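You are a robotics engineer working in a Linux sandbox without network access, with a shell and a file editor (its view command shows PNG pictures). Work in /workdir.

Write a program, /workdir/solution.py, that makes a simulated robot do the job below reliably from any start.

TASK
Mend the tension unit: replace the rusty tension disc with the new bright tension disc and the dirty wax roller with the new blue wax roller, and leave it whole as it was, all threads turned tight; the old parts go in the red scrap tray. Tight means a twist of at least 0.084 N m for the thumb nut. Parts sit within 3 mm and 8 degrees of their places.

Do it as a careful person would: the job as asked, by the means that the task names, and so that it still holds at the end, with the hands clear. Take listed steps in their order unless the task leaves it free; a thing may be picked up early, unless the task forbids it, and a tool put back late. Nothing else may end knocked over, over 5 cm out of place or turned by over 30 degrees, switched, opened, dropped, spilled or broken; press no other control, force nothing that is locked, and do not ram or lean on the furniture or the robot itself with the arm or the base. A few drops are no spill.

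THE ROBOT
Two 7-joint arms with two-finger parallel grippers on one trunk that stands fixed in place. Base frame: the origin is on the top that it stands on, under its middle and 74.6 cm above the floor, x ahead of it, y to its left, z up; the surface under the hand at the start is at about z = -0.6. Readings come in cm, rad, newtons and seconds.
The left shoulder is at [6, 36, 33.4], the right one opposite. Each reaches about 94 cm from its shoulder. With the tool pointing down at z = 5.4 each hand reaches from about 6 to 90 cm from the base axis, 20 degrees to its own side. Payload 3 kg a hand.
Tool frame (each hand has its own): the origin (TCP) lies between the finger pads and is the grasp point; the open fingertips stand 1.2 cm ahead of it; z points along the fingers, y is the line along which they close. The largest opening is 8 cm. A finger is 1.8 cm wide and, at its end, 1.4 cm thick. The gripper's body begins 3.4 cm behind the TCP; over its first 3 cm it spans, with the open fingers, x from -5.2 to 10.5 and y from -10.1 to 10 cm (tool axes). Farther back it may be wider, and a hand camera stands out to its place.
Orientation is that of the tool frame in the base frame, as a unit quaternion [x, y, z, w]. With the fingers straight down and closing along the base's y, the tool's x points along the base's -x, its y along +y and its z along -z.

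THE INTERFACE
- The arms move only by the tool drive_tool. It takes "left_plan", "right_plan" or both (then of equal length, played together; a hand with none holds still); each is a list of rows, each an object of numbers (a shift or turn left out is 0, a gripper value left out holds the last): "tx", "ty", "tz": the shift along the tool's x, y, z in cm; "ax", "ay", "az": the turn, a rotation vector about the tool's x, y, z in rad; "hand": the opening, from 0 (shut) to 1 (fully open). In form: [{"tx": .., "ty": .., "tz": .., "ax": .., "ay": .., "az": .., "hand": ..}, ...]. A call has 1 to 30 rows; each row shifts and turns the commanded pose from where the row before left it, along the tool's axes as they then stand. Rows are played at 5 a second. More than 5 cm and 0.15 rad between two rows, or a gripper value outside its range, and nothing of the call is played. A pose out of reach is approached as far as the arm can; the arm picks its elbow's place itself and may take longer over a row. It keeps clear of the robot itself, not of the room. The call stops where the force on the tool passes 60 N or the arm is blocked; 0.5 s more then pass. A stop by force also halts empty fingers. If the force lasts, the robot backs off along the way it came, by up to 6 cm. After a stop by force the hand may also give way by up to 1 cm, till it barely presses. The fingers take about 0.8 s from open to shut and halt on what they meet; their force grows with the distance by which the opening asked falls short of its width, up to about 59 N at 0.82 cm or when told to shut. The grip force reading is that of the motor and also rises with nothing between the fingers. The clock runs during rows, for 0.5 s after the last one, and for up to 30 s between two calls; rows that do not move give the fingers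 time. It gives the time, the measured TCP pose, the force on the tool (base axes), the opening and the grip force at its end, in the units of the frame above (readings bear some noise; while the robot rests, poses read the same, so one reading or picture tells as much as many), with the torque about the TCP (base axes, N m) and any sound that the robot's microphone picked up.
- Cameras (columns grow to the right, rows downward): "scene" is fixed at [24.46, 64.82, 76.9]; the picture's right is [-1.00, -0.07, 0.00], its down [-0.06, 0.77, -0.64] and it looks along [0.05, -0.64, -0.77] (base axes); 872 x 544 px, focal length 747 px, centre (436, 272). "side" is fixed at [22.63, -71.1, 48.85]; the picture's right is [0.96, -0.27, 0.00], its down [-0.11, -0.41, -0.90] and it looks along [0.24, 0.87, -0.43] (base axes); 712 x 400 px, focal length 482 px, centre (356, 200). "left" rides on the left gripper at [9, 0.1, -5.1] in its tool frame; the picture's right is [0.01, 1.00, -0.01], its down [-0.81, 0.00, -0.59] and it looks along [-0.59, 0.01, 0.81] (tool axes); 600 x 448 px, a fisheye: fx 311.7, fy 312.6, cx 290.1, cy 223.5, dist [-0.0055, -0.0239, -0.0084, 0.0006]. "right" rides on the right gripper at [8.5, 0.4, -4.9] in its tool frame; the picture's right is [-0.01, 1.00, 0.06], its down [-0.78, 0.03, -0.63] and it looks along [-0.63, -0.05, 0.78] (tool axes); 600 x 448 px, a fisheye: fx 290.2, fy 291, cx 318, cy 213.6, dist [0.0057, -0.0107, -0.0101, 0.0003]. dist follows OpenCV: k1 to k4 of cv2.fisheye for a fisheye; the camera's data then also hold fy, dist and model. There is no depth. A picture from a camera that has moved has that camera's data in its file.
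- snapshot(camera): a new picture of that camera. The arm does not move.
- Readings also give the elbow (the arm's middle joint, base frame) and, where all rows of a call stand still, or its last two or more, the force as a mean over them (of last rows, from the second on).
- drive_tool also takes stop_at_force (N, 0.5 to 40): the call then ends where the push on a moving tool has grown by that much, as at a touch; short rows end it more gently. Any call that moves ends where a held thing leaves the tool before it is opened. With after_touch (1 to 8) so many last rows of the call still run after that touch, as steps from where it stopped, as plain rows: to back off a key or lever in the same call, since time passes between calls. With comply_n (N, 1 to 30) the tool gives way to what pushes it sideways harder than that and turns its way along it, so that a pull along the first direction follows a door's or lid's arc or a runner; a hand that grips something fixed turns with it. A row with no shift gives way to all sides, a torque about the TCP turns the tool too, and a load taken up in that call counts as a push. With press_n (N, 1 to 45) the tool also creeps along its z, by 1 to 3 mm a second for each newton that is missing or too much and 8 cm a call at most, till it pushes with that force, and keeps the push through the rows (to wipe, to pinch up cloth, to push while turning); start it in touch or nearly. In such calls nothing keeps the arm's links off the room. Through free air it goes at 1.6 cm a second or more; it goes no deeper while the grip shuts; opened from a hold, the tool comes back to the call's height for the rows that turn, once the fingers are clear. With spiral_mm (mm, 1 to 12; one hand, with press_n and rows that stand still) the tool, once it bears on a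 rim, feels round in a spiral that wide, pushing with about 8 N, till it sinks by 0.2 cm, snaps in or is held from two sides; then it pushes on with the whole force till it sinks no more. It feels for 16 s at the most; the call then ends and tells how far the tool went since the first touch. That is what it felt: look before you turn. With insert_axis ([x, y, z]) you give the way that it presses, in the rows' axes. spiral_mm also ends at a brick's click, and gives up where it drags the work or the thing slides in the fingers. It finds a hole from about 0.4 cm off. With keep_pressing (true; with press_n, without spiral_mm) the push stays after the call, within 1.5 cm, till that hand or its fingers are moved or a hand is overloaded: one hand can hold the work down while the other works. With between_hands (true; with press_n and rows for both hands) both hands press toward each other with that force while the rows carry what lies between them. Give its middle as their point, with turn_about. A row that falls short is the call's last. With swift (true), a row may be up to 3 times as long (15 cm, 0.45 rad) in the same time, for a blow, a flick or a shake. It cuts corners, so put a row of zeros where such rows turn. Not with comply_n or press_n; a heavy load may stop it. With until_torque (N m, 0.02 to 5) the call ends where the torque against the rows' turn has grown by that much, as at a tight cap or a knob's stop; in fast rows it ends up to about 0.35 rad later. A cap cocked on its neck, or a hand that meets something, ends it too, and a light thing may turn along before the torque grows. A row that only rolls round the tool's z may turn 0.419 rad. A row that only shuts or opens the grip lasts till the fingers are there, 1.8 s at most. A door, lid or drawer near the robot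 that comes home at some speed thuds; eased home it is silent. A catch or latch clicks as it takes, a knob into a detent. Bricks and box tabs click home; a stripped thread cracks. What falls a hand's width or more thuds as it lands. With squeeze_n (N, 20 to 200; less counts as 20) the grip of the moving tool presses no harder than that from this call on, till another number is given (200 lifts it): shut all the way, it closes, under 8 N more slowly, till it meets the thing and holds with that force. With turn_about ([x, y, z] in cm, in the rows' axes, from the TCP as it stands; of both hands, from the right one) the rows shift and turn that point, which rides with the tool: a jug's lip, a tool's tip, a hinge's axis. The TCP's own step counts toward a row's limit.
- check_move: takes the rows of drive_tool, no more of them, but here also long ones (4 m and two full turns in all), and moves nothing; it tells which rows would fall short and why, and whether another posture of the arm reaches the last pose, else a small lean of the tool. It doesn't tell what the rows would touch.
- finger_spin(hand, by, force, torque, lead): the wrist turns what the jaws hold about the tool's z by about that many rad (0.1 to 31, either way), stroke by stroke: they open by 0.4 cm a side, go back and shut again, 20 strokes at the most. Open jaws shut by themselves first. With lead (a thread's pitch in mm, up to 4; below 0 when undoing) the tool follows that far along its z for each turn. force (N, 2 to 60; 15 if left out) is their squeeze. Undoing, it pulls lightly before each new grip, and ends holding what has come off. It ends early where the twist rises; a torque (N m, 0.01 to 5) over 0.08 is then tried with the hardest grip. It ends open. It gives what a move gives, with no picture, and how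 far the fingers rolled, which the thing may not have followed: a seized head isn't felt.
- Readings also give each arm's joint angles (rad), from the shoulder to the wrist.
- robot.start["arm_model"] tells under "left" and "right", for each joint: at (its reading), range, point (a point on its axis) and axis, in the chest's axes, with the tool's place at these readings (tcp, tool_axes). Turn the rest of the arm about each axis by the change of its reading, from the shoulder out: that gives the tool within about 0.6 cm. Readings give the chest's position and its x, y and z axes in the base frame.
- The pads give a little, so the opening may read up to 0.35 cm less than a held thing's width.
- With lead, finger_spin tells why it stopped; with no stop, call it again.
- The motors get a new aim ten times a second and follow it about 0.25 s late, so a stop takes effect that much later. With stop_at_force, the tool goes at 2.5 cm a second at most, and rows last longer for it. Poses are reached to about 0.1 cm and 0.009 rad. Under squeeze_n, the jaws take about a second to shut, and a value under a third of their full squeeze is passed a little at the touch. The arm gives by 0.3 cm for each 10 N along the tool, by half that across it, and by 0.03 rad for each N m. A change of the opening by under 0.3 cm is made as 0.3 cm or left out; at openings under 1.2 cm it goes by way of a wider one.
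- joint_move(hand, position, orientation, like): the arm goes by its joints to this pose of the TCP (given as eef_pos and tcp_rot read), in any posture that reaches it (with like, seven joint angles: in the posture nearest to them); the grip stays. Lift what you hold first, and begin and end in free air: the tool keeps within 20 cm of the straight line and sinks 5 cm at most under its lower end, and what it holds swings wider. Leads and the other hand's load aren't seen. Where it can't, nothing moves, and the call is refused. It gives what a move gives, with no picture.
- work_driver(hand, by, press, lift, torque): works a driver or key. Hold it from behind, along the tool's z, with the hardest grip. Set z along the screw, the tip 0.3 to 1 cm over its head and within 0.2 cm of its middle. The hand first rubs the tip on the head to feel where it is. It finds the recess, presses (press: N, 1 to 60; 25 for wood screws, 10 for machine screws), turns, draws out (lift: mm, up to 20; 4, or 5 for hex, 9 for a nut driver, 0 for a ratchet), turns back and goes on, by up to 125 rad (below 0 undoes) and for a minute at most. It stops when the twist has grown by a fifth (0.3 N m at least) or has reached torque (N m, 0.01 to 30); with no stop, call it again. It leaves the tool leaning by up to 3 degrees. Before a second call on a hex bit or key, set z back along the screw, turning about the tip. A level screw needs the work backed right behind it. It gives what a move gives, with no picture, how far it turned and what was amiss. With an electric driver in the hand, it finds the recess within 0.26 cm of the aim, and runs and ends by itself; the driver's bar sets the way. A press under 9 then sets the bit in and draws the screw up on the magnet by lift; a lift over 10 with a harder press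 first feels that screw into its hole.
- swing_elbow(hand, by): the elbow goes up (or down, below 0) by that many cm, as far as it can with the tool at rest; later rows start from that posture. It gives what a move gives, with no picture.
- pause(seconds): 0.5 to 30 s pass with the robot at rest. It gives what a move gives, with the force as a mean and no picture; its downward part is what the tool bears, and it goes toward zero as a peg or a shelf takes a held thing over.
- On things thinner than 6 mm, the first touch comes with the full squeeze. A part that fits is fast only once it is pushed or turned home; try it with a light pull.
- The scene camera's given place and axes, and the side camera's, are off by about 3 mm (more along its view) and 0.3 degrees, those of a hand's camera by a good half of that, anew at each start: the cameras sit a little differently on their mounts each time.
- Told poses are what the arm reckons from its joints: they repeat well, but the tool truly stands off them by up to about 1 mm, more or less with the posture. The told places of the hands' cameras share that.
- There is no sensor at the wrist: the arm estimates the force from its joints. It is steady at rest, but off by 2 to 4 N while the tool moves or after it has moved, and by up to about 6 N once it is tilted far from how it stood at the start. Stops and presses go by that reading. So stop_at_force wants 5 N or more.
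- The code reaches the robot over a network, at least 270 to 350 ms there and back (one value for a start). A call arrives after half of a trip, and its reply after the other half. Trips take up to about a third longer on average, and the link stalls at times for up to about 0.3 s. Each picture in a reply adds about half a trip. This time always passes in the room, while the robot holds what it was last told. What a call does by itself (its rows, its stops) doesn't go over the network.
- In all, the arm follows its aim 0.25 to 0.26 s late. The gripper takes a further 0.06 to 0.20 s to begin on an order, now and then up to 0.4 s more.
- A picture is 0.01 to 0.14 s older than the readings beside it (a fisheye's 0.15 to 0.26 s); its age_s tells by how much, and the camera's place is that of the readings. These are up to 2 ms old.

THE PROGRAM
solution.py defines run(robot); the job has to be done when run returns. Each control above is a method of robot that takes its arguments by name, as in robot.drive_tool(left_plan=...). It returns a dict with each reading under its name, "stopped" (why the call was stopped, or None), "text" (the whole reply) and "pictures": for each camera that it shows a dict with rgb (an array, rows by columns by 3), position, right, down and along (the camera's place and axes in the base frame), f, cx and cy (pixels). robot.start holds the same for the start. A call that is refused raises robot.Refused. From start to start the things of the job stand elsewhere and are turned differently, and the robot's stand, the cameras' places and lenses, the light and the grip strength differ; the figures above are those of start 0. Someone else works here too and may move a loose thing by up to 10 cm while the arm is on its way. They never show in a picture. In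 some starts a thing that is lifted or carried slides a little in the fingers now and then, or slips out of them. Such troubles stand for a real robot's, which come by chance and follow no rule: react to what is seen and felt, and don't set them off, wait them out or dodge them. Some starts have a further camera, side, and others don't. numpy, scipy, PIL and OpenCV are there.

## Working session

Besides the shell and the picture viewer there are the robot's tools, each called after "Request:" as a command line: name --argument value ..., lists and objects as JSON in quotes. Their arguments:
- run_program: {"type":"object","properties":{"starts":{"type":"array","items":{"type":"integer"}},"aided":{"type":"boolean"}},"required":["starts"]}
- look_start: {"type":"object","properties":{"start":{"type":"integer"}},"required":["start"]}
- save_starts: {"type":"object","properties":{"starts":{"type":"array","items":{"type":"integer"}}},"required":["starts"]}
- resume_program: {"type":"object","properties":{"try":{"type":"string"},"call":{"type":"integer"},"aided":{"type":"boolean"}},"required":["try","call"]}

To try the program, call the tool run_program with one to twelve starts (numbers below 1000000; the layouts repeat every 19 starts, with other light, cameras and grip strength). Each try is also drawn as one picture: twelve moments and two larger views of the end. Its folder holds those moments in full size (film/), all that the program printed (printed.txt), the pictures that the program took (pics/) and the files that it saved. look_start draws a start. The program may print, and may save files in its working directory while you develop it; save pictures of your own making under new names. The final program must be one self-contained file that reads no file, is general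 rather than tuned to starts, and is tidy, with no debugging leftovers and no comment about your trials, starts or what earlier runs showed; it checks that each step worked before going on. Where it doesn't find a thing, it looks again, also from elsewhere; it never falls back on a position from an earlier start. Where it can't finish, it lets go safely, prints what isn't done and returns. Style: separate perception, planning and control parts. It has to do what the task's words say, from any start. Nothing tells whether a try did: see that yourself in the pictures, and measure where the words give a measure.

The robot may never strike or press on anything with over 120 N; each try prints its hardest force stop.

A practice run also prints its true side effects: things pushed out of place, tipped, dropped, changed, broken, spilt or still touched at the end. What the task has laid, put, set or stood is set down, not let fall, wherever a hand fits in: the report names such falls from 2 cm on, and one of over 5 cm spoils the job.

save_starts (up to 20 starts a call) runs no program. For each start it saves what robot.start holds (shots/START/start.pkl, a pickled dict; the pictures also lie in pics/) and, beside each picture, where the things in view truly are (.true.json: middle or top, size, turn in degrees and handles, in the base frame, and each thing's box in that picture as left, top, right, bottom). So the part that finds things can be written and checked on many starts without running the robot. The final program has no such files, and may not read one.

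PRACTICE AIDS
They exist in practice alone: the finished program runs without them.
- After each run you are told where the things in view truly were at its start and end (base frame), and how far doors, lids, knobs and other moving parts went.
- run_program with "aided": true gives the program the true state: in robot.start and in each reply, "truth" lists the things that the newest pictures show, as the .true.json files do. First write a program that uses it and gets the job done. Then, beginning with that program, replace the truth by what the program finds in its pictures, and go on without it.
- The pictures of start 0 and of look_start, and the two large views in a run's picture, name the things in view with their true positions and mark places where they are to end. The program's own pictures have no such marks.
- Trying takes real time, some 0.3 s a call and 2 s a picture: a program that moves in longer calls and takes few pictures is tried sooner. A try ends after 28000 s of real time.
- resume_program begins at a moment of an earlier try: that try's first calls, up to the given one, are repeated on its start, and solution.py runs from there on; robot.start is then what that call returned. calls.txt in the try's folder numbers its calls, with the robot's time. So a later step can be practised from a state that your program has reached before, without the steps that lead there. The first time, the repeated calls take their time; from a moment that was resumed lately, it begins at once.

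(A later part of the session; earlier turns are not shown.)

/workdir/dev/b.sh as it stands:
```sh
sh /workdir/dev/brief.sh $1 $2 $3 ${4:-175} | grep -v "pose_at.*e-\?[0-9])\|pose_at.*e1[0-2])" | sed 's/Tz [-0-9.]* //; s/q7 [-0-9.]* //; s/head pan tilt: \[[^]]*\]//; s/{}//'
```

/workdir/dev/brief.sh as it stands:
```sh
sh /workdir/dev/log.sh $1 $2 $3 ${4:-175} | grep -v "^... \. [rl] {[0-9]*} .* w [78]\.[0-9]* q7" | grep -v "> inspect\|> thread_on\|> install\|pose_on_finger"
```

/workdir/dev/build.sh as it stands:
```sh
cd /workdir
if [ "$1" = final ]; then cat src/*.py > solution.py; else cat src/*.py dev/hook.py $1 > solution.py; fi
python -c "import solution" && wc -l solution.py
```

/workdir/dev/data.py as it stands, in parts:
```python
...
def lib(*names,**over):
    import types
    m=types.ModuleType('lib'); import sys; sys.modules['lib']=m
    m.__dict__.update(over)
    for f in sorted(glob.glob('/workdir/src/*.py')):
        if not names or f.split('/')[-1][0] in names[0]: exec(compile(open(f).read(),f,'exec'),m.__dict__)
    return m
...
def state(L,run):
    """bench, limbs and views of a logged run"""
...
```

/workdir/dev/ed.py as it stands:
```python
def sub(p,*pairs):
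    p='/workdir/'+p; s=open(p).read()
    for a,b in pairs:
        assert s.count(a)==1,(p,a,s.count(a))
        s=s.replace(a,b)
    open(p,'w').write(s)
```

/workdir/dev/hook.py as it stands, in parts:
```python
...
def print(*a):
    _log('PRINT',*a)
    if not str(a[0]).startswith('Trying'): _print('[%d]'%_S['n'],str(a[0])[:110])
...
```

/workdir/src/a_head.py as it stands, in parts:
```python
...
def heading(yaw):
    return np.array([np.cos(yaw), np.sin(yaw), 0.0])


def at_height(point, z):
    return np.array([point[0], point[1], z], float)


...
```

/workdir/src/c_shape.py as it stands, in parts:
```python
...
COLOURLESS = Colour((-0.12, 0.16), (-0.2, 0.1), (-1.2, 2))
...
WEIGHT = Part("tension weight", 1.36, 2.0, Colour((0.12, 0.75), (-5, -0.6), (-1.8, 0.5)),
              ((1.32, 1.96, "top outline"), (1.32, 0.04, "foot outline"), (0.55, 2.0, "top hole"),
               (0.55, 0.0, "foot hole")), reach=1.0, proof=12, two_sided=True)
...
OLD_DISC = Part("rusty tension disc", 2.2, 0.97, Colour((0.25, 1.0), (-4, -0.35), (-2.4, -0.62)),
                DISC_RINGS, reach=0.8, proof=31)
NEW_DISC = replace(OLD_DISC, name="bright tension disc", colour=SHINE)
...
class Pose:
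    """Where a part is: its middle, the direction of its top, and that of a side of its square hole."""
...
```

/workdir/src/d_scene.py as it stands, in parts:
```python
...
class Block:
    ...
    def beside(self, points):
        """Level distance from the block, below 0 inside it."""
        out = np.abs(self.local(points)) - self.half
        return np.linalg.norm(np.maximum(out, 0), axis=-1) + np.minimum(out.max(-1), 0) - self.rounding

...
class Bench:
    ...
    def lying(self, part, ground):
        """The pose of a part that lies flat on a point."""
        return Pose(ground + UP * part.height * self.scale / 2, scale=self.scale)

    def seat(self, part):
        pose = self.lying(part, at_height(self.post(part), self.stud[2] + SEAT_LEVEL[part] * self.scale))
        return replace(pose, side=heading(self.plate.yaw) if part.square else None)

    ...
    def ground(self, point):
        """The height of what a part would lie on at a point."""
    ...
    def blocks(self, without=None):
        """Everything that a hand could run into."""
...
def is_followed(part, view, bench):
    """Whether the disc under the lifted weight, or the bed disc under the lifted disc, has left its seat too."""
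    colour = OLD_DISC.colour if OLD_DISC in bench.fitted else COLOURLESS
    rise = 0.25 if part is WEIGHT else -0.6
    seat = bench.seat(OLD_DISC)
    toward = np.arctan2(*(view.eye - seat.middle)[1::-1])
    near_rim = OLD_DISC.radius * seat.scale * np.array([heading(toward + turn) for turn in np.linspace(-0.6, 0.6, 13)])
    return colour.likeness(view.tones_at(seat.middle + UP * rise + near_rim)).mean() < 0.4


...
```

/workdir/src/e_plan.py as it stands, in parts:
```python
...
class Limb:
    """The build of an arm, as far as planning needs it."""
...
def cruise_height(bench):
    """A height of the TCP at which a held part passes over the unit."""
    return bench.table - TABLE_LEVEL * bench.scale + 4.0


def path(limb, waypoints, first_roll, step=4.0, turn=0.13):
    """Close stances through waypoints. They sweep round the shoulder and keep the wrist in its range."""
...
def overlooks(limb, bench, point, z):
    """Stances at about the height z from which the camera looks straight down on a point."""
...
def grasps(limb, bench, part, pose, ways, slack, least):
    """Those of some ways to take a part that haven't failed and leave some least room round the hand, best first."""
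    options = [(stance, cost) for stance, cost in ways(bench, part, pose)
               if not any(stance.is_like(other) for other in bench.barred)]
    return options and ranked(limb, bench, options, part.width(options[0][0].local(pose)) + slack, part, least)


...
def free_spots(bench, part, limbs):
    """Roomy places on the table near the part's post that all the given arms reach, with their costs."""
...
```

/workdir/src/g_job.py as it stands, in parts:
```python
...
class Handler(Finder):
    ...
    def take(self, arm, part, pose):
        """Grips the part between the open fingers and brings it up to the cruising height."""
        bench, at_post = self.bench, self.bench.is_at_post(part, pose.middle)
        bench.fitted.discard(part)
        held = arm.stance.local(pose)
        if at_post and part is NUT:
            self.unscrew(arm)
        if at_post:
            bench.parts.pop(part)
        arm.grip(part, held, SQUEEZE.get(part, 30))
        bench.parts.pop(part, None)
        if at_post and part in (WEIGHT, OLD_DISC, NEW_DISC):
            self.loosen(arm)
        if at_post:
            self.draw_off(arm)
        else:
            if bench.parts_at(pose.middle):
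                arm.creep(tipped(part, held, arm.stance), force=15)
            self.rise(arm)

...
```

```bash
cd /workdir && grep -h "is_followed" runs/047_start88/log.txt | cut -c1-110; sh dev/b.sh 047_start89 85 143 150 | grep -v "^[ 0-9]* \. r {[0-9]*} " ; echo; sh dev/b.sh 047_start90 113 172 150 | grep -v "^[ 0-9]* \. r {[0-9]*} [^{]*$"
```

```text
 83   351    = is_followed tension weight False TRUE [35.3, 5.3, 7.3] t0 y-106.0 @83
107   395    = is_followed rusty tension disc False TRUE [35.4, 5.3, 6.6] t0 y-153.0 @107
 86 . r {7 saf: 10} [39.35 19.44 9.76] F [-0.7 -0.9 -2.2] w 4.19 
 87 . r {23 saf: 6.0} [39.31 19.44 7.02] F [-2.3 -0.2 -1.5] w 4.19 
 87 = reach_for P([39.39 19.39 5.83] ax[0. 0. 1.] q0.00 e0) TRUE [39.4 19.4 5.8] t0 y-95.0 @87
 87 > take right weight
 88 . r {3 squeeze_n: 30} [39.35 19.42 7.03] F [-1.7 -0.3 -1.5] w 2.67 
 88 > loosen right
 88 PRINT DROP weight
 91 PRINT Trying again: the weight slipped out of the fingers.
 91 > remove weight
 94 = pose_at weight P([39.38 19.41 5.59] ax[-0.02 -0.04 1. ] q0.71 e31) TRUE [39.4 19.3 5.8] t0 y-95.0 @94
100 = pose_on_post weight P([39.41 19.35 5.8 ] ax[-0.01 -0.04 1. ] q0.40 e15) TRUE [39.4 19.3 5.8] t0 y-95.0 @100
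100 = inspect_post P([39.41 19.35 5.8 ] ax[0. 0. 1.] q0.40 e15) TRUE [39.4 19.3 5.8] t0 y-95.0 @100
101 > reach_for right weight S([39.41 19.35 7. ] yaw1.05 z[-0. -0.])
103 . r {7 saf: 10} [39.37 19.37 9.81] F [-2.7 0.2 -0.8] w 4.12 
104 . r {24 saf: 6.0} [39.38 19.33 6.92] F [-1.8 -0.4 -1.0] w 4.12 
104 = reach_for P([39.41 19.35 5.8 ] ax[0. 0. 1.] q0.40 e15) TRUE [39.4 19.3 5.8] t0 y-95.0 @104
104 > take right weight
105 . r {3 squeeze_n: 30} [39.39 19.33 6.92] F [-1.9 -0.5 -1.0] w 2.67 
105 > loosen right
107 = is_followed weight True TRUE [39.3 19.4 7.4] t0 y-95.0 @107
108 . r {30 turn_about: [-0.036613956020538296 -0.0 1.1207518739508657]} [39.39 19.33 8.5] F [-2.5 2.7 -3.5] w 2.6 
109 . r {18 turn_about: [-0.036613956020538296 -0.0 1.1207518739508657]} [39.41 19.34 8.53] F [-1.9 -0.8 -3.0] w 2.6 
111 = is_followed weight True TRUE [39.4 19.4 7.3] t2 y-105.0 @111
112 . r {30 turn_about: [-0.036613956020538296 -0.0 1.1207518739508657]} [39.37 19.34 8.55] F [-0.8 0.6 -3.6] w 2.6 
113 . r {18 turn_about: [-0.036613956020538296 -0.0 1.1207518739508657]} [39.33 19.39 8.45] F [-0.6 -1.6 -2.4] w 2.6 
115 = is_followed weight True TRUE [39.3 19.4 7.3] t2 y-105.0 @115
116 . r {30 turn_about: [-0.036613956020538296 -0.0 1.1207518739508657]} [39.35 19.35 8.6] F [-0.9 0.9 -2.9] w 2.6 
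117 . r {18 turn_about: [-0.036613956020538296 -0.0 1.1207518739508657]} [39.36 19.38 8.52] F [-2.0 -1.0 -1.8] w 2.6 
119 = is_followed weight True TRUE [39.4 19.4 7.3] t3 y-105.0 @119
120 . r {30 turn_about: [-0.036613956020538296 -0.0 1.1207518739508657]} [39.37 19.34 8.62] F [-0.5 1.1 -3.1] w 2.6 
121 . r {18 turn_about: [-0.036613956020538296 -0.0 1.1207518739508657]} [39.34 19.37 8.57] F [0.9 1.8 -2.2] w 2.6 
123 = is_followed weight True TRUE [39.4 19.4 7.2] t3 y-105.0 @123
124 . r {30 turn_about: [-0.036613956020538296 -0.0 1.1207518739508657]} [39.33 19.29 8.62] F [0.3 0.2 -2.0] w 2.6 
125 . r {18 turn_about: [-0.036613956020538296 -0.0 1.1207518739508657]} [39.32 19.36 8.72] F [1.4 2.6 -1.2] w 2.6 
127 = is_followed weight True TRUE [39.4 19.4 7.1] t3 y-105.0 @127
128 . r {30 turn_about: [-0.036613956020538296 -0.0 1.1207518739508657]} [39.36 19.35 8.59] F [2.1 -1.6 -2.1] w 2.6 
129 . r {18 turn_about: [-0.036613956020538296 -0.0 1.1207518739508657]} [39.34 19.38 8.61] F [-0.3 2.4 -5.3] w 2.6 
132 > lay_aside right
133 = in_hand weight was [-0.04 0. 1.12] now P([-0.04 -0.02 1.59] ax[-0.03 0.01 -1. ] q0.57 e27) TRUE [-0.03 0.01 1.73] t3
136 = in_hand weight was [-0.04 -0.02 1.59] now P([-0.04 -0.01 1.59] ax[-0.03 0.01 -1. ] q0.54 e25) TRUE [-0.05 -0.01 1.69] t1
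138 . r {12 saf: 6.0} [22.36 9.27 3.01] F [-1.1 0.5 -1.2] w 2.57 
139 . r {15 saf: 6.0} [22.36 9.34 2.56] F [-1.9 0.3 -0.3] w 2.57 row 8: touch 

113 . r {10 saf: 10} [32.49 19.67 8.93] F [1.1 -0.3 0.2] w 5.65 
114 . r {24 saf: 6.0} [32.5 19.72 5.96] F [0.2 -1.2 0.6] w 5.65 
114 = reach_for P([32.45 19.65 5.17] ax[0. 0. 1.] q0.00 e0) TRUE [32.4 19.7 5.1] t0 y-82.0 @114
114 > take right rusty disc
115 . r {3 squeeze_n: 30} [32.5 19.73 5.98] F [0.3 -1.3 0.7] w 4.19 
115 > loosen right
115 PRINT DROP rusty disc
118 PRINT Trying again: the rusty disc slipped out of the fingers.
118 > scrap rusty disc
118 > see_tray
124 = pose_at rusty disc P([32.38 19.61 5.37] ax[-0.24 -0.07 0.97] q0.65 e71) TRUE [32.4 19.6 5.1] t0 y-82.0 @124
130 = pose_on_post rusty disc P([32.48 19.61 5.15] ax[-0. -0. 1.] q0.57 e67) TRUE [32.4 19.6 5.1] t0 y-82.0 @130
130 = inspect_post P([32.48 19.61 5.15] ax[-0. -0. 1.] q0.57 e67) TRUE [32.4 19.6 5.1] t0 y-82.0 @130
131 > reach_for right rusty disc S([32.48 19.61 6.04] yaw1.05 z[0. 0.])
133 . r {10 saf: 10} [32.49 19.61 8.82] F [0.7 -0.4 -0.2] w 5.65 
134 . r {24 saf: 6.0} [32.55 19.61 5.97] F [-0.2 -0.8 -0.4] w 5.65 
134 = reach_for P([32.48 19.61 5.15] ax[-0. -0. 1.] q0.57 e67) TRUE [32.4 19.6 5.1] t0 y-82.0 @134
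134 > take right rusty disc
135 . r {3 squeeze_n: 30} [32.48 19.65 5.97] F [-0.7 0.3 0.6] w 4.18 
135 > loosen right
137 = is_followed rusty disc False TRUE [32.5 19.6 6.7] t0 y-81.0 @137
140 = in_hand rusty disc was [0.03 0. 0.82] now P([ 0.03 -0.01 0.75] ax[ 0. 0. -1.] q0.56 e66) TRUE [-0.07 -0.02 0.8 ] t0
143 = in_hand rusty disc was [ 0.03 -0.01 0.75] now P([ 0.03 -0.01 0.75] ax[-0. 0. -1.] q0.61 e75) TRUE [-0.02 0.02 0.82] t0
145 . r {12 saf: 6.0} [36.67 -13.66 2.18] F [1.0 -1.6 -0.9] w 4.14 
146 . r {14 saf: 6.0} [36.72 -13.68 1.57] F [1.1 -2.0 0.6] w 4.14 row 8: touch 
155 = pose_at bright disc P([26.97 58.93 0.26] ax[0. 0.01 1. ] q0.62 e66) TRUE [27.0 58.9 0.3] t0 y36.0 @155
155 = pose_at bright disc P([27.82 44.72 1.27] ax[-1. -0.07 -0.06] q0.59 e21) TRUE [27.0 58.9 0.3] t0 y36.0 @155
155 = pose_at bright disc P([28.4 52.79 0.89] ax[ 0.06 -0.96 0.26] q0.51 e16) TRUE [27.0 58.9 0.3] t0 y36.0 @155
155 = pose_at bright disc P([32.05 53.09 1.07] ax[ 0.06 -0.96 0.26] q0.74 e30) TRUE [27.0 58.9 0.3] t0 y36.0 @155
158 = pose_at bright disc P([26.97 58.94 0.3 ] ax[0.01 0.01 1. ] q0.69 e81) TRUE [27.0 58.9 0.3] t0 y36.0 @158
158 = inspect (P([26.97 58.94 0.4 ] ax[-0. -0. 1.] q0.69 e81),(V155,V158)) TRUE [27.0 58.9 0.3] t0 y36.0 @158
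159 > reach_for left bright disc S([26.97 58.94 1.29] yaw0.79 z[0. 0.])
160 . l {3} [26.97 58.9 12.37] F [-0.7 1.4 -0.4] w 5.7 
161 . l {21 saf: 10} [26.95 58.95 4.18] F [-0.6 -0.2 0.5] w 5.7 
163 . l {25 saf: 6.0} [26.95 58.97 1.22] F [1.0 -0.3 0.3] w 5.7 
163 = reach_for P([26.99 58.98 0.4 ] ax[0. 0. 1.] q0.70 e84) TRUE [27.0 58.9 0.3] t0 y36.0 @163
163 > take left bright disc
164 . l {3 squeeze_n: 30} [26.95 58.98 1.22] F [0.8 -0.4 0.4] w 4.18 
165 . l {7} [26.96 58.95 12.46] F [0.3 -1.3 -1.8] w 4.18 
165 > lay_aside left
166 = in_hand bright disc was [-0.04 0. 0.82] now P([-0.04 0.08 1.05] ax[-0. -0. -1.] q0.58 e69) TRUE [-0.05 0.02 0.87] t0
168 . l {28} [37.09 51.22 12.39] F [-1.0 0.7 1.2] w 2.36 row 8: the held thing left the tool {heard: thud}
170 . l {2} [37.09 51.24 12.38] F [-0.9 0.5 0.5] w 5.36 
170 PRINT Trying again: the bright disc slipped out of the fingers.
```

```bash
cd /workdir && python - <<'EOF'
import glob,re,collections
C=collections.defaultdict(list)
for f in sorted(glob.glob('runs/*/log.txt')):
    L=[l for l in open(f) if '= is_followed' in l]
    if not L: continue
    for p in ('weight','disc'):
        s=''.join('T' if ' True ' in l else 'F' for l in L if (p+' True' in l or p+' False' in l))
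        C[p,s].append(f.split('/')[1].replace('_start',':'))
for k,v in sorted(C.items()): print(k,len(v),v if len(v)<16 else '')
EOF
python - <<'EOF'
import pickle
S=pickle.load(open('/workdir/runs/043_start83/state.pkl','rb'))
for r in S['rec']:
    if 64<r['n']<100: print(r['n'],{k[:6]:(t['centre'],t['tilt']) for k,t in r['truth'].items() if k.startswith(('bed','rusty','tension w'))})
EOF
```

```text
('disc', '') 5 ['037:53', '042:69', '042:75', '043:84', '047:89']
('disc', 'F') 53 
('disc', 'FF') 1 ['047:87']
('disc', 'FFF') 2 ['047:81', '047:85']
('weight', '') 6 ['037:49', '042:71', '042:72', '042:76', '043:79', '043:80']
('weight', 'F') 35 
('weight', 'FF') 1 ['047:85']
('weight', 'FTTF') 1 ['047:90']
('weight', 'FTTTTTT') 1 ['047:86']
('weight', 'TF') 16 
('weight', 'TTTTTT') 1 ['047:89']
67 {'bed di': ([34.4, 17.4, 4.5], 0), 'tensio': ([34.4, 17.4, 6.1], 0), 'rusty ': ([34.4, 17.4, 5.4], 0)}
70 {'bed di': ([34.4, 17.4, 4.5], 0), 'tensio': ([34.4, 17.4, 6.1], 0), 'rusty ': ([34.4, 17.4, 5.4], 0)}
73 {'bed di': ([34.4, 17.4, 4.5], 0), 'tensio': ([34.4, 17.4, 6.1], 0), 'rusty ': ([34.4, 17.4, 5.4], 0)}
81 {'bed di': ([34.4, 17.4, 10.1], 0), 'tensio': ([34.4, 17.4, 11.7], 0), 'rusty ': ([34.4, 17.4, 10.9], 0)}
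84 {'bed di': ([31.6, 16.8, 5.7], 90), 'tensio': ([21.4, 0.4, 11.8], 1), 'rusty ': ([27.3, 15.6, 0.8], 166)}
91 {'bed di': ([31.6, 16.8, 5.7], 90), 'tensio': ([21.5, 0.4, 0.9], 0), 'rusty ': ([27.3, 15.6, 0.8], 166)}
95 {'bed di': ([31.6, 16.8, 5.7], 90), 'tensio': ([21.5, 0.4, 0.9], 0), 'rusty ': ([27.3, 15.6, 0.8], 166)}
```

```bash
cd /workdir && python - <<'EOF'
import pickle
for run,a,b in (('047_start89',92,145),('047_start86',200,275)):
  S=pickle.load(open('/workdir/runs/%s/state.pkl'%run,'rb'))
  for r in S['rec']:
    if a<r['n']<b: print(r['n'],r['part'],{k[:6]:(t['centre'],t['tilt'],t['yaw']) for k,t in r['truth'].items() if k.startswith(('bed','rusty' if '89' in run else 'bright','tension w'))})
EOF
grep is_followed runs/047_start86/log.txt | cut -c1-60; cat dev/show.py | head -20
```

```text
94 None {'bed di': ([39.4, 19.3, 4.2], 0, -95.0), 'tensio': ([39.4, 19.3, 5.8], 0, -95.0), 'rusty ': ([39.4, 19.3, 5.1], 0, -95.0)}
97 None {'bed di': ([39.4, 19.3, 4.2], 0, -95.0), 'tensio': ([39.4, 19.3, 5.8], 0, -95.0), 'rusty ': ([39.4, 19.3, 5.1], 0, -95.0)}
100 None {'bed di': ([39.4, 19.3, 4.2], 0, -95.0), 'tensio': ([39.4, 19.3, 5.8], 0, -95.0), 'rusty ': ([39.4, 19.3, 5.1], 0, -95.0)}
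107 tension weight {'bed di': ([39.3, 19.4, 5.8], 0, -95.0), 'tensio': ([39.3, 19.4, 7.4], 0, -95.0), 'rusty ': ([39.3, 19.4, 6.6], 0, -95.0)}
111 tension weight {'bed di': ([39.4, 19.4, 4.2], 0, -98.0), 'tensio': ([39.4, 19.4, 7.3], 2, -105.0), 'rusty ': ([39.4, 19.4, 6.6], 2, -105.0)}
115 tension weight {'bed di': ([39.4, 19.4, 4.2], 0, -98.0), 'tensio': ([39.3, 19.4, 7.3], 2, -105.0), 'rusty ': ([39.3, 19.4, 6.6], 2, -105.0)}
119 tension weight {'bed di': ([39.4, 19.4, 4.2], 0, -98.0), 'tensio': ([39.4, 19.4, 7.3], 3, -105.0), 'rusty ': ([39.3, 19.4, 6.6], 3, -105.0)}
123 tension weight {'bed di': ([39.4, 19.4, 4.2], 0, -98.0), 'tensio': ([39.4, 19.4, 7.2], 3, -105.0), 'rusty ': ([39.3, 19.4, 6.5], 3, -105.0)}
127 tension weight {'bed di': ([39.4, 19.4, 4.2], 0, -98.0), 'tensio': ([39.4, 19.4, 7.1], 3, -105.0), 'rusty ': ([39.3, 19.4, 6.4], 4, -105.0)}
133 tension weight {'bed di': ([39.4, 19.4, 4.2], 0, -98.0), 'tensio': ([39.2, 19.4, 10.8], 3, -105.0), 'rusty ': ([39.2, 19.4, 10.1], 3, -105.0)}
136 tension weight {'bed di': ([39.4, 19.4, 4.2], 0, -98.0), 'tensio': ([22.4, 9.4, 10.9], 1, -90.0), 'rusty ': ([22.4, 9.4, 10.2], 1, -90.0)}
143 None {'bed di': ([39.4, 19.4, 4.2], 0, -98.0), 'tensio': ([22.4, 9.4, 0.8], 0, -90.0), 'rusty ': ([22.4, 9.4, 0.1], 0, -90.0)}
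203 None {'bed di': ([25.9, 17.2, 3.7], 0, -85.0), 'bright': ([26.0, 17.3, 4.5], 0, 30.0), 'tensio': ([15.8, 10.2, 0.2], 0, -160.0)}
207 tension weight {'bed di': ([25.9, 17.2, 3.7], 0, -85.0), 'bright': ([26.0, 17.3, 4.5], 0, 30.0), 'tensio': ([15.9, 10.2, 10.6], 0, -161.0)}
211 tension weight {'bed di': ([25.9, 17.2, 3.7], 0, -85.0), 'bright': ([26.0, 17.3, 4.5], 0, 30.0), 'tensio': ([25.9, 17.2, 9.9], 1, -86.0)}
218 None {'bed di': ([25.9, 17.2, 3.7], 0, -85.0), 'bright': ([25.9, 17.3, 4.5], 0, 30.0), 'tensio': ([25.9, 17.3, 5.2], 0, -86.0)}
221 None {'bed di': ([25.9, 17.2, 3.7], 0, -85.0), 'bright': ([25.9, 17.3, 4.5], 0, 30.0), 'tensio': ([25.9, 17.3, 5.2], 0, -86.0)}
224 None {'bed di': ([25.9, 17.2, 3.7], 0, -85.0), 'bright': ([25.9, 17.3, 4.5], 0, 30.0), 'tensio': ([25.9, 17.3, 5.2], 0, -86.0)}
231 tension weight {'bed di': ([25.9, 17.2, 3.7], 0, -85.0), 'bright': ([25.9, 17.3, 4.5], 0, 29.0), 'tensio': ([25.9, 17.3, 6.8], 0, -87.0)}
235 tension weight {'bed di': ([25.9, 17.2, 3.7], 0, -85.0), 'bright': ([25.9, 17.3, 4.5], 0, 29.0), 'tensio': ([25.9, 17.3, 6.7], 1, -89.0)}
239 tension weight {'bed di': ([25.9, 17.2, 3.7], 0, -85.0), 'bright': ([25.9, 17.3, 4.5], 0, 29.0), 'tensio': ([25.9, 17.2, 6.7], 2, -89.0)}
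243 tension weight {'bed di': ([25.9, 17.2, 3.7], 0, -85.0), 'bright': ([25.9, 17.3, 4.5], 0, 29.0), 'tensio': ([25.9, 17.3, 6.7], 2, -90.0)}
247 tension weight {'bed di': ([25.9, 17.2, 3.7], 0, -85.0), 'bright': ([25.9, 17.3, 4.5], 0, 29.0), 'tensio': ([25.9, 17.2, 6.8], 2, -90.0)}
251 tension weight {'bed di': ([25.9, 17.2, 3.7], 0, -85.0), 'bright': ([25.9, 17.3, 4.5], 0, 29.0), 'tensio': ([25.9, 17.2, 6.8], 1, -90.0)}
257 tension weight {'bed di': ([25.9, 17.2, 3.7], 0, -85.0), 'bright': ([25.9, 17.3, 4.5], 0, 29.0), 'tensio': ([25.9, 17.2, 10.7], 2, -90.0)}
261 tension weight {'bed di': ([25.9, 17.2, 3.7], 0, -85.0), 'bright': ([25.9, 17.3, 4.5], 0, 29.0), 'tensio': ([26.0, 17.4, 9.9], 1, -90.0)}
270 None {'bed di': ([25.9, 17.2, 3.7], 0, -85.0), 'bright': ([25.9, 17.2, 4.5], 0, 30.0), 'tensio': ([25.9, 17.2, 5.2], 0, -90.0)}
274 None {'bed di': ([25.9, 17.2, 3.7], 0, -85.0), 'bright': ([25.9, 17.2, 4.5], 0, 30.0), 'tensio': ([25.9, 17.2, 5.2], 0, -90.0)}
 86   375    = is_followed tension weight False TRUE [25.9, 
110   419    = is_followed rusty tension disc False TRUE [26
231   682     = is_followed tension weight True TRUE [25.9, 
235   695     = is_followed tension weight True TRUE [25.9, 
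239   709     = is_followed tension weight True TRUE [25.9, 
243   722     = is_followed tension weight True TRUE [25.9, 
247   735     = is_followed tension weight True TRUE [25.9, 
251   748     = is_followed tension weight True TRUE [25.9, 
"""show.py run:n run:n ... -> v/t.png"""
import sys; sys.path.insert(0,'/workdir/dev')
from data import *
L=lib(); ims=[];labs=[]; S={}
for a in sys.argv[2:]:
    r,n=a.split(':'); S.setdefault(r,state(L,r)); ims.append(S[r][2][int(n)].rgb.astype(np.uint8)); labs.append(a)
mont(ims,int(sys.argv[1]),'/workdir/v/t.png',labs)
```

```bash
cd /workdir && cat > /tmp/e.py <<'EOF'
import sys; sys.path.insert(0,'/workdir/dev')
from ed import sub
sub('src/g_job.py',
('''        if at_post and part in (WEIGHT, OLD_DISC, NEW_DISC):
''','''        if at_post and (part is OLD_DISC or (part is WEIGHT and OLD_DISC in bench.fitted)):
'''))
sub('src/d_scene.py',
('''    colour = OLD_DISC.colour if OLD_DISC in bench.fitted else COLOURLESS
    rise = 0.25 if part is WEIGHT else -0.6
''','''    colour, rise = (OLD_DISC.colour, 0.25) if part is WEIGHT else (COLOURLESS, -0.6)
'''))
EOF
python /tmp/e.py; sh dev/build.sh; cat dev/data.py | head -50; python - <<'EOF'
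import glob,pickle,numpy as np
# natural moves seen so far
for f in sorted(glob.glob('/workdir/runs/*/state.pkl')):
    try: S=pickle.load(open(f,'rb'))
    except: continue
    last={}; held=set()
    for r in S['rec']:
        if r.get('part'): last.pop(r['part'],None)
        for k,t in r['truth'].items():
            if k==r.get('part') or 'centre' not in t: continue
            c=np.array(t['centre'])
            if k in last and np.linalg.norm(c-last[k])>2 and last[k][2]<3 and c[2]<3 and f.split('/')[3][:3] in('041','042','043','047','037','018','016','010','011','013'): print(f.split('/')[3],r['n'],k,last[k],c,round(np.linalg.norm(c-last[k]),1))
            last[k]=c
EOF
```

```text
1905 solution.py
import pickle, glob, numpy as np, json
def tour(s):
    f=glob.glob('/workdir/runs/01[01]_start%d/tour.pkl'%s)[0]
    return pickle.load(open(f,'rb'))
def start(s):
    return pickle.load(open('/workdir/shots/%d/start.pkl'%s,'rb'))
def mont(ims,cols,out,labels=None):
    from PIL import Image, ImageDraw
    ims=[Image.fromarray(np.ascontiguousarray(i)) for i in ims]
    W=max(i.width for i in ims);H=max(i.height for i in ims)
    M=Image.new('RGB',(W*cols,H*((len(ims)+cols-1)//cols)))
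    d=ImageDraw.Draw(M)
    for k,i in enumerate(ims):
        x,y=(k%cols)*W,(k//cols)*H; M.paste(i,(x,y))
        if labels: t=str(labels[k]); d.rectangle([x,y,x+6*len(t)+4,y+12],fill=(0,0,0)); d.text((x+2,y),t,fill=(255,255,0))
    M.save(out)
def loadpic(f):
    from PIL import Image
    p=json.load(open(f.replace('.png','.json'))); p={k:(np.array(v) if isinstance(v,list) else v) for k,v in p.items()}
    p['rgb']=np.array(Image.open(f).convert('RGB')); return p
def lib(*names,**over):
    import types
    m=types.ModuleType('lib'); import sys; sys.modules['lib']=m
    m.__dict__.update(over)
    for f in sorted(glob.glob('/workdir/src/*.py')):
        if not names or f.split('/')[-1][0] in names[0]: exec(compile(open(f).read(),f,'exec'),m.__dict__)
    return m
def views(L,s,hand,mount=None):
    from scipy.spatial.transform import Rotation as Rot
    d=tour(s); out=[]
    for l in d['log']:
        if l['hand']!=hand: continue
        r=l['read']; mount=mount or L.Mount(l['pic'],np.array(r[hand+'_eef_pos']),Rot.from_quat(r[hand+'_tcp_rot']).as_matrix()); v=L.View(l['pic'],mount,r[hand+'_gripper_width']); v.tag=l['tag']; out.append(v)
    [v.tones for v in out if v.tag=='survey']
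    return out,d['truth']
def calib(L,s,h):
    """dot calibration, with the height tied to the truth"""
    from scipy import ndimage
    from scipy.optimize import least_squares
    V,T=views(L,s,h); top=np.r_[T['thumb nut']['centre'][:2],(T['thumb nut']['foot_top_z'][1]+T['thumb nut']['centre'][2]+0.585)/2]
    def dot(v,guess):
        for it in range(2):
            G=L.level_grid(guess,0.7,0.02); l=np.exp(v.tones_at(G)[...,2])
            m=ndimage.binary_fill_holes(L.largest_patch(l>(np.percentile(l,40)+np.percentile(l,94))/2)); guess=G[m].mean(0)
        return v.project(guess)
    W=[v for v in V if v.tag=='nut']; D=[dot(v,top) for v in W]; m=V[0].mount
    def res(x):
        m.shift,m.turn=x[3:6],x[6:9]
        return np.concatenate([(v.project(x[:3])-d)/0.6 for v,d in zip(W,D)]+[x[3:6]/0.15,x[6:]/0.003,[(x[2]-top[2])/0.01]])
    r=least_squares(res,np.r_[top,np.zeros(6)],x_scale=[1]*6+[.03]*3); res(r.x)
018_start29 631 retaining cap [16.7  2.8 -0.2] [11.6 -4.9 -0.2] 9.2
018_start31 161 thumb nut [24.4  5.3  0.1] [27.1 12.8  0.1] 8.0
018_start38 101 bright tension disc [30.7 27.4 -0.1] [37.1 20.3 -0.1] 9.6
037_start47 175 tension weight [24.   1.4  0.6] [24.6 -4.6  0.6] 6.0
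037_start49 94 package spacer [ 38.6 -84.8   0.1] [ 20.6 -84.4   0.1] 18.0
037_start49 94 grey trial package [ 38.4 -93.8   1.9] [ 20.4 -93.4   1.9] 18.0
037_start49 97 package spacer [ 20.6 -84.4   0.1] [ 38.6 -84.8   0.1] 18.0
037_start49 97 grey trial package [ 20.4 -93.4   1.9] [ 38.4 -93.8   1.9] 18.0
037_start49 100 package spacer [ 38.6 -84.8   0.1] [ 20.6 -84.4   0.1] 18.0
037_start49 100 grey trial package [ 38.4 -93.8   1.9] [ 29.4 -93.6   1.9] 9.0
037_start49 103 grey trial package [ 29.4 -93.6   1.9] [ 20.4 -93.4   1.9] 9.0
037_start50 115 bright tension disc [52.  15.1  0. ] [51.8  9.2  0. ] 5.9
037_start52 179 tension weight [22.2  1.4  0.9] [27.   8.1  0.9] 8.2
041_start59 138 bright tension disc [16.4  1.9  0.4] [11.5  8.4  0.4] 8.1
041_start67 302 blue wax roller [37.3  0.3  2.3] [37.4  0.4 -0.1] 2.4
043_start77 218 tension weight [27.3  5.3  1. ] [20.9  8.   1. ] 6.9
043_start78 160 tension weight [22.5 -2.2  0.9] [26.5 -7.   0.9] 6.2
047_start83 394 blue wax roller [21.4 -1.4  0.6] [14.9 -1.   0.6] 6.5
047_start86 158 bright tension disc [37.7 -0.7 -0.4] [36.5  9.2 -0.4] 10.0
047_start90 411 blue wax roller [44.1  9.2  0.6] [41.5  0.4  0.6] 9.2
```

```bash
cd /workdir && sed -n '/^def state/,$p' dev/data.py; cat > dev/t_mc.py <<'EOF'
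import sys; sys.path.insert(0,'/workdir/dev')
from data import *
import collections
from multiprocessing import Pool
L=lib()
runs={}
for d in sorted(glob.glob('/workdir/runs/04[1237]_start*')): runs.setdefault(int(d.split('start')[-1])%19,d.split('/')[-1])
def one(item):
    lay,run=item
    S=pickle.load(open('/workdir/runs/%s/state.pkl'%run,'rb'))
    st=state(L,run); bench=[x for x in st if isinstance(x,L.Bench)][0]
    limbs={h:L.Limb(**v) for h,v in S['limbs'].items()}
    rng=np.random.default_rng(lay); out=[]
    bench.parts={p:bench.seat(p) for p in (L.CAP,L.OLD_ROLLER)}
    first={}
    for r in S['rec']:
        for k,t in r['truth'].items(): first.setdefault(k,t)
    places=[(p,np.array(first[p.name]['centre'])) for p in (L.NEW_DISC,L.NEW_ROLLER)]
    for p,c in places: bench.parts[p]=L.Pose(c)
    for p,lm in ((L.NUT,['right']),(L.WEIGHT,['right']),(L.NEW_DISC,['left','right']),(L.CAP,['right'])):
        s=L.free_spots(bench,p,[limbs[h] for h in lm])[0][0]; places.append((p,s))
        if p in (L.NUT,L.WEIGHT): bench.parts[p]=bench.lying(p,s)
        if p is L.NEW_DISC: [bench.parts.pop(q) for q in (L.NUT,L.WEIGHT)]
    for p,c in places:
        for k in range(14):
            q=c+rng.uniform(5,10)*L.heading(rng.uniform(0,6.3))
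            if min(b.beside(q) for b in bench.blocks(p) if b.top>bench.table+1.3)<p.radius+0.3: continue
            if bench.board is not None and abs(bench.board.beside(q))<p.radius: continue
            pose=bench.lying(p,L.at_height(q,bench.ground(q)))
            lev=next((i for i,(w,s,l) in enumerate(L.GRASP_CHOICES) if any(L.grasps(lb,bench,p,pose,w,s,l) for lb in limbs.values())),9)
            ov=any(L.overlooks(lb,bench,q,L.cruise_height(bench)) for lb in limbs.values())
            out.append((lay,p.name,np.round(q[:2],1),lev,ov,round(float(bench.leaflet.beside(q)),1) if bench.leaflet else None,round(float(bench.plate.beside(q)),1)))
    return out
R=sum(Pool(4).map(one,sorted(runs.items())),[])
print(len(runs),len(R),collections.Counter((r[3],r[4]) for r in R))
for r in R:
    if r[3]>=3 or not r[4]: print(r)
EOF
OMP_NUM_THREADS=1 python dev/t_mc.py
```

```text
def state(L,run):
    """bench, limbs and views of a logged run"""
    d=pickle.load(open('/workdir/runs/%s/state.pkl'%run,'rb'))
    b=L.Bench(d['bench']['shoulders'])
    for k,v in d['bench'].items(): setattr(b,k,L.Block(**v) if isinstance(v,dict) and 'middle' in v else v)
    names={p.name:p for p in vars(L).values() if isinstance(p,L.Part)}
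    b.parts={names[k]:L.Pose(**v) for k,v in d.get('parts',{}).items()}
    limbs={h:L.Limb(**v) for h,v in d['limbs'].items()}
    mounts={}
    for h,v in d['mounts'].items():
        m=L.Mount.__new__(L.Mount); m.__dict__.update(v); mounts[h]=m
    files=sorted(f for f in glob.glob('/workdir/runs/%s/pics/*.png'%run) if not f.split('/')[-1].startswith('000'))
    class Views(dict):
        def __missing__(s,n):
            k=[r['n'] for r in d['rec']].index(n); r=d['rec'][k]
            v=L.View(loadpic(files[k]),mounts[r['hand']],r['opening'],r['loaded']); v.rec=r; v.file=files[k]; s[n]=v; return v
    V=Views(); V.rec=d['rec']
    return b,limbs,V
def rawviews(L,run):
    """views of a run by call number, with uncorrected mounts (needs no state.pkl)"""
    d='/workdir/runs/%s/'%run
    ns=[int(l.split()[0]) for l in open(d+'calls.txt') if 'snapshot' in l]
    files=sorted(f for f in glob.glob(d+'pics/*.png') if not f.split('/')[-1].startswith('000'))
    assert len(ns)==len(files),(len(ns),len(files))
    mounts={}
    for h in ('left','right'):
        p=loadpic(d+'pics/000_%s.png'%h); A=np.diag([-1.,1,-1])
        mounts[h]=L.Mount(p,p['position']-A@[8.7,0.2,-5.0],A)
    class Views(dict):
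        def __missing__(s,n):
            f=files[ns.index(n)]; v=L.View(loadpic(f),mounts[f[:-4].split('_')[-1]],8.0); v.file=f; s[n]=v; return v
    V=Views(); V.ns=ns
    for n in ns[:4]: V[n].tones
    return V
19 1139 Counter({(0, True): 1129, (3, True): 10})
(0, 'retaining cap', array([ 9.8, -0.8]), 3, True, 37.2, 13.6)
(2, 'bright tension disc', array([ 8.7, -4.2]), 3, True, 39.5, 21.6)
(3, 'bright tension disc', array([10.6, 25.8]), 3, True, 44.1, 22.7)
(7, 'thumb nut', array([24.5, 19. ]), 3, True, 26.1, 6.3)
(8, 'bright tension disc', array([17.8, 35. ]), 3, True, 29.8, 18.7)
(8, 'bright tension disc', array([17.3, 34.2]), 3, True, 30.1, 18.5)
(13, 'thumb nut', array([31.6,  9.4]), 3, True, 20.7, 3.3)
(13, 'retaining cap', array([32.1, 11.4]), 3, True, 20.5, 3.0)
(15, 'bright tension disc', array([9.3, 2. ]), 3, True, 39.1, 15.9)
(18, 'bright tension disc', array([30.5, -4.5]), 3, True, 23.7, 3.2)
```

```bash
cd /workdir && grep "finger_spin" runs/047_start90/log.txt | tail -2 | cut -c1-230; cat > solution.py <<'EOF'
def run(robot):
    out=[]
    def d(rows,**k):
        r=robot.drive_tool(right_plan=rows,**k)
        t=[t for t in r.get('truth') or [] if isinstance(t,dict) and 'nut' in t['name']]
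        out.append('%.2f/%s%s'%(r['right_ft_torque'][2],t and int(t[0]['yaw']),r.get('heard') or ''))
    d([{},{}]); d([{'hand':0.0},{},{}],squeeze_n=200); out.append('| tighten')
    for _ in range(7): d([{'az':0.012},{},{}])
    out.append('| undo')
    for _ in range(8): d([{'az':-0.02},{},{}])
    for _ in range(12): d([{'az':-0.1},{'az':-0.05},{},{}])
    print(' '.join(out))
EOF
```

```text
306  1000  . finger_spin r {'by': 25, 'force': 20, 'lead': 1.2, 'torque': 0.35} [32.44, 19.64, 8.86] F [0.9, -1.5, -0.4] Tz 0.11 w 4.09 q7 -0.595 the twist at the wrist rose to the torque asked for {'fingers rolled': 7.226, 'strok
307  1012  . finger_spin r {'by': 3, 'force': 40, 'lead': 1.2, 'torque': 0.35} [32.44, 19.62, 8.86] F [1.6, -1.2, 0.2] Tz 0.16 w 4.1 q7 -0.476 the twist at the wrist rose to the torque asked for {'fingers rolled': 0.035, 'strokes'
```

Request:
resume_program --try "047_start90" --call 307 --aided true

```text
start 90: the program ran to its end; ended at 1058 s after 29 calls; force stops 0; side effects: tu nut is still touched; picture: runs/048_start90/film.png
truly, at the start (base frame, cm): bed disc middle [32.4, 19.7, 4.3], turned -86.0 degrees; bright tension disc middle [27.0, 58.9, 0.3], turned 36.0 degrees; tension weight middle [32.4, 19.7, 5.8], turned -86.0 degrees; blue wax roller middle [40.0, 35.8, 0.6], turned 52.0 degrees; thumb nut middle [32.4, 19.7, 7.9], turned -86.0 degrees; retaining cap middle [33.1, 10.3, 6.5], turned -86.0 degrees; rusty tension disc middle [32.4, 19.7, 5.1], turned -86.0 degrees; dirty wax roller middle [33.1, 10.3, 4.8], turned -86.0 degrees; scrap top [36.7, -16.4, 0.3], turned -88.0 degrees; leaflet middle [60.3, 25.0, 13.2], turned -73.0 degrees; red scrap tray middle [36.7, -16.4, 1.3], turned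 -88.0 degrees
truly, at the end (base frame, cm): bed disc middle [32.5, 19.7, 4.3], turned -86.0 degrees; bright tension disc middle [32.4, 19.7, 5.1], turned 14.0 degrees; tension weight middle [32.4, 19.7, 5.8], turned -80.0 degrees; blue wax roller middle [40.0, 35.8, 0.6], turned 52.0 degrees; thumb nut middle [32.4, 19.7, 7.9], turned -146.0 degrees; retaining cap middle [33.1, 10.3, 6.5], turned -86.0 degrees; rusty tension disc middle [36.7, -13.7, 0.7], turned -77.0 degrees; dirty wax roller middle [33.1, 10.3, 4.8], turned -86.0 degrees; scrap top [36.7, -16.4, 0.3], turned -88.0 degrees; leaflet middle [60.3, 25.0, 13.2], turned -73.0 degrees; red scrap tray middle [36.7, -16.4, 1.3], turned -88.0 degrees
0.17/107 0.17/107 | tighten 0.27/106 0.31/105 0.35/105 0.31/104 0.44/103 0.64/103 0.81/103 | undo 0.36/103 0.11/104 0.02/105 -0.03/106 0.08/108 0.09/109 0.01/110 0.06/111 0.07/120 0.09/128 0.16/137 0.17/146 0.22/154 0.10/163 0.15/172 0.18/180 0.13/-172 0.04/-163 0.14/-154 -0.01/-146
```

```bash
cd /workdir && cat > solution.py <<'EOF'
def run(robot):
    out=[]
    def d(rows,**k):
        r=robot.drive_tool(right_plan=rows,**k)
        t=[t for t in r.get('truth') or [] if isinstance(t,dict) and 'nut' in t['name']]
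        return r['right_ft_torque'][2],t and t[0]['yaw'],r.get('heard') or ''
    def step(a):
        d([{'hand':0.0},{},{}],squeeze_n=200)
        n=int(abs(a)/0.03)+1
        t1,y,h=d([{'az':a/n}]*n+[{},{},{}])
        t0,y0,h0=d([{'hand':0.42},{},{},{}])
        out.append('%.2f/%d%s'%(t1-t0,y0,h+h0))
    for _ in range(5): step(0.02)
    out.append('| undo')
    for a in [.03]*4+[.06]*4+[.15]*5: step(-a)
    out.append('| tighten')
    for a in [.15]*4+[.06]*6+[.03]*6: step(a)
    print(' '.join(out))
EOF
```

```text
(no output)
```

Request:
resume_program --try "047_start90" --call 307 --aided true

```text
start 90: the program ran to its end; ended at 1212 s after 102 calls; force stops 0; side effects: the hand isn't clear of tu weight; picture: runs/049_start90/film.png
truly, at the start (base frame, cm): bed disc middle [32.4, 19.7, 4.3], turned -86.0 degrees; bright tension disc middle [27.0, 58.9, 0.3], turned 36.0 degrees; tension weight middle [32.4, 19.7, 5.8], turned -86.0 degrees; blue wax roller middle [40.0, 35.8, 0.6], turned 52.0 degrees; thumb nut middle [32.4, 19.7, 7.9], turned -86.0 degrees; retaining cap middle [33.1, 10.3, 6.5], turned -86.0 degrees; rusty tension disc middle [32.4, 19.7, 5.1], turned -86.0 degrees; dirty wax roller middle [33.1, 10.3, 4.8], turned -86.0 degrees; scrap top [36.7, -16.4, 0.3], turned -88.0 degrees; leaflet middle [60.3, 25.0, 13.2], turned -73.0 degrees; red scrap tray middle [36.7, -16.4, 1.3], turned -88.0 degrees
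truly, at the end (base frame, cm): bed disc middle [32.5, 19.7, 4.3], turned -86.0 degrees; bright tension disc middle [32.4, 19.7, 5.1], turned 14.0 degrees; tension weight middle [32.4, 19.7, 5.8], turned -80.0 degrees; blue wax roller middle [40.0, 35.8, 0.6], turned 52.0 degrees; thumb nut middle [32.4, 19.7, 7.9], turned 104.0 degrees; retaining cap middle [33.1, 10.3, 6.5], turned -86.0 degrees; rusty tension disc middle [36.7, -13.7, 0.7], turned -77.0 degrees; dirty wax roller middle [33.1, 10.3, 4.8], turned -86.0 degrees; scrap top [36.7, -16.4, 0.3], turned -88.0 degrees; leaflet middle [60.3, 25.0, 13.2], turned -73.0 degrees; red scrap tray middle [36.7, -16.4, 1.3], turned -88.0 degrees
0.14/105 0.10/105 0.14/104 0.34/104 0.36/104 | undo -0.12/105 -0.12/107 -0.02/108 -0.14/110 -0.09/113 -0.09/116 -0.05/120 -0.03/123 0.02/132 -0.02/140 0.00/149 -0.01/157 0.00/166 | tighten 0.01/157 -0.12/149 -0.01/140 -0.01/132 0.02/128 0.03/125 0.06/122 0.02/118 0.09/115 0.11/112 0.11/110 0.13/109 0.11/107 0.11/106 0.12/105 0.36/104
```

```bash
cd /workdir && cat > solution.py <<'EOF'
def run(robot):
    out=[]
    def d(rows,**k):
        r=robot.drive_tool(right_plan=rows,**k)
        t=[t for t in r.get('truth') or [] if isinstance(t,dict) and 'nut' in t['name']]
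        return r['right_ft_torque'][2],t and t[0]['yaw'],r.get('heard') or ''
    def step(a):
        d([{'hand':0.0},{},{}],squeeze_n=200)
        n=int(abs(a)/0.03)+1
        t1,y,h=d([{'az':a/n}]*n+[{},{},{}])
        t0,y0,h0=d([{'hand':0.42},{},{},{}])
        out.append('%.2f/%d%s'%(t1-t0,y0,h+h0))
    for a in (.025,.025,.025,.025,.025,.025,.03,.04,.05,.06): step(a)
    print(' '.join(out))
EOF
python - <<'EOF'
import glob,re,collections
c=collections.Counter()
for f in glob.glob('/workdir/runs/0[34]*/log.txt'):
    for l in open(f):
        if "'by': 3," in l: c[re.search(r"rolled': ([-\d.]+)",l).group(1)]+=1
print(sorted(c.items()))
EOF
```

```text
[('0.017', 2), ('0.035', 46), ('0.052', 1), ('0.122', 1), ('0.14', 8), ('0.157', 1), ('0.192', 5), ('0.209', 1), ('0.401', 1)]
```

Request:
resume_program --try "047_start90" --call 307 --aided true

```text
start 90: the program ran to its end; ended at 1066 s after 30 calls; force stops 0; side effects: the hand isn't clear of tu weight; picture: runs/050_start90/film.png
truly, at the start (base frame, cm): bed disc middle [32.4, 19.7, 4.3], turned -86.0 degrees; bright tension disc middle [27.0, 58.9, 0.3], turned 36.0 degrees; tension weight middle [32.4, 19.7, 5.8], turned -86.0 degrees; blue wax roller middle [40.0, 35.8, 0.6], turned 52.0 degrees; thumb nut middle [32.4, 19.7, 7.9], turned -86.0 degrees; retaining cap middle [33.1, 10.3, 6.5], turned -86.0 degrees; rusty tension disc middle [32.4, 19.7, 5.1], turned -86.0 degrees; dirty wax roller middle [33.1, 10.3, 4.8], turned -86.0 degrees; scrap top [36.7, -16.4, 0.3], turned -88.0 degrees; leaflet middle [60.3, 25.0, 13.2], turned -73.0 degrees; red scrap tray middle [36.7, -16.4, 1.3], turned -88.0 degrees
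truly, at the end (base frame, cm): bed disc middle [32.5, 19.7, 4.3], turned -86.0 degrees; bright tension disc middle [32.4, 19.7, 5.1], turned 14.0 degrees; tension weight middle [32.4, 19.7, 5.8], turned -80.0 degrees; blue wax roller middle [40.0, 35.8, 0.6], turned 52.0 degrees; thumb nut middle [32.4, 19.7, 7.9], turned 104.0 degrees; retaining cap middle [33.1, 10.3, 6.5], turned -86.0 degrees; rusty tension disc middle [36.7, -13.7, 0.7], turned -77.0 degrees; dirty wax roller middle [33.1, 10.3, 4.8], turned -86.0 degrees; scrap top [36.7, -16.4, 0.3], turned -88.0 degrees; leaflet middle [60.3, 25.0, 13.2], turned -73.0 degrees; red scrap tray middle [36.7, -16.4, 1.3], turned -88.0 degrees
0.12/105 0.10/104 0.50/104 0.39/104 0.31/104 0.53/104 0.50/104 0.46/104 0.42/104 0.72/104
```

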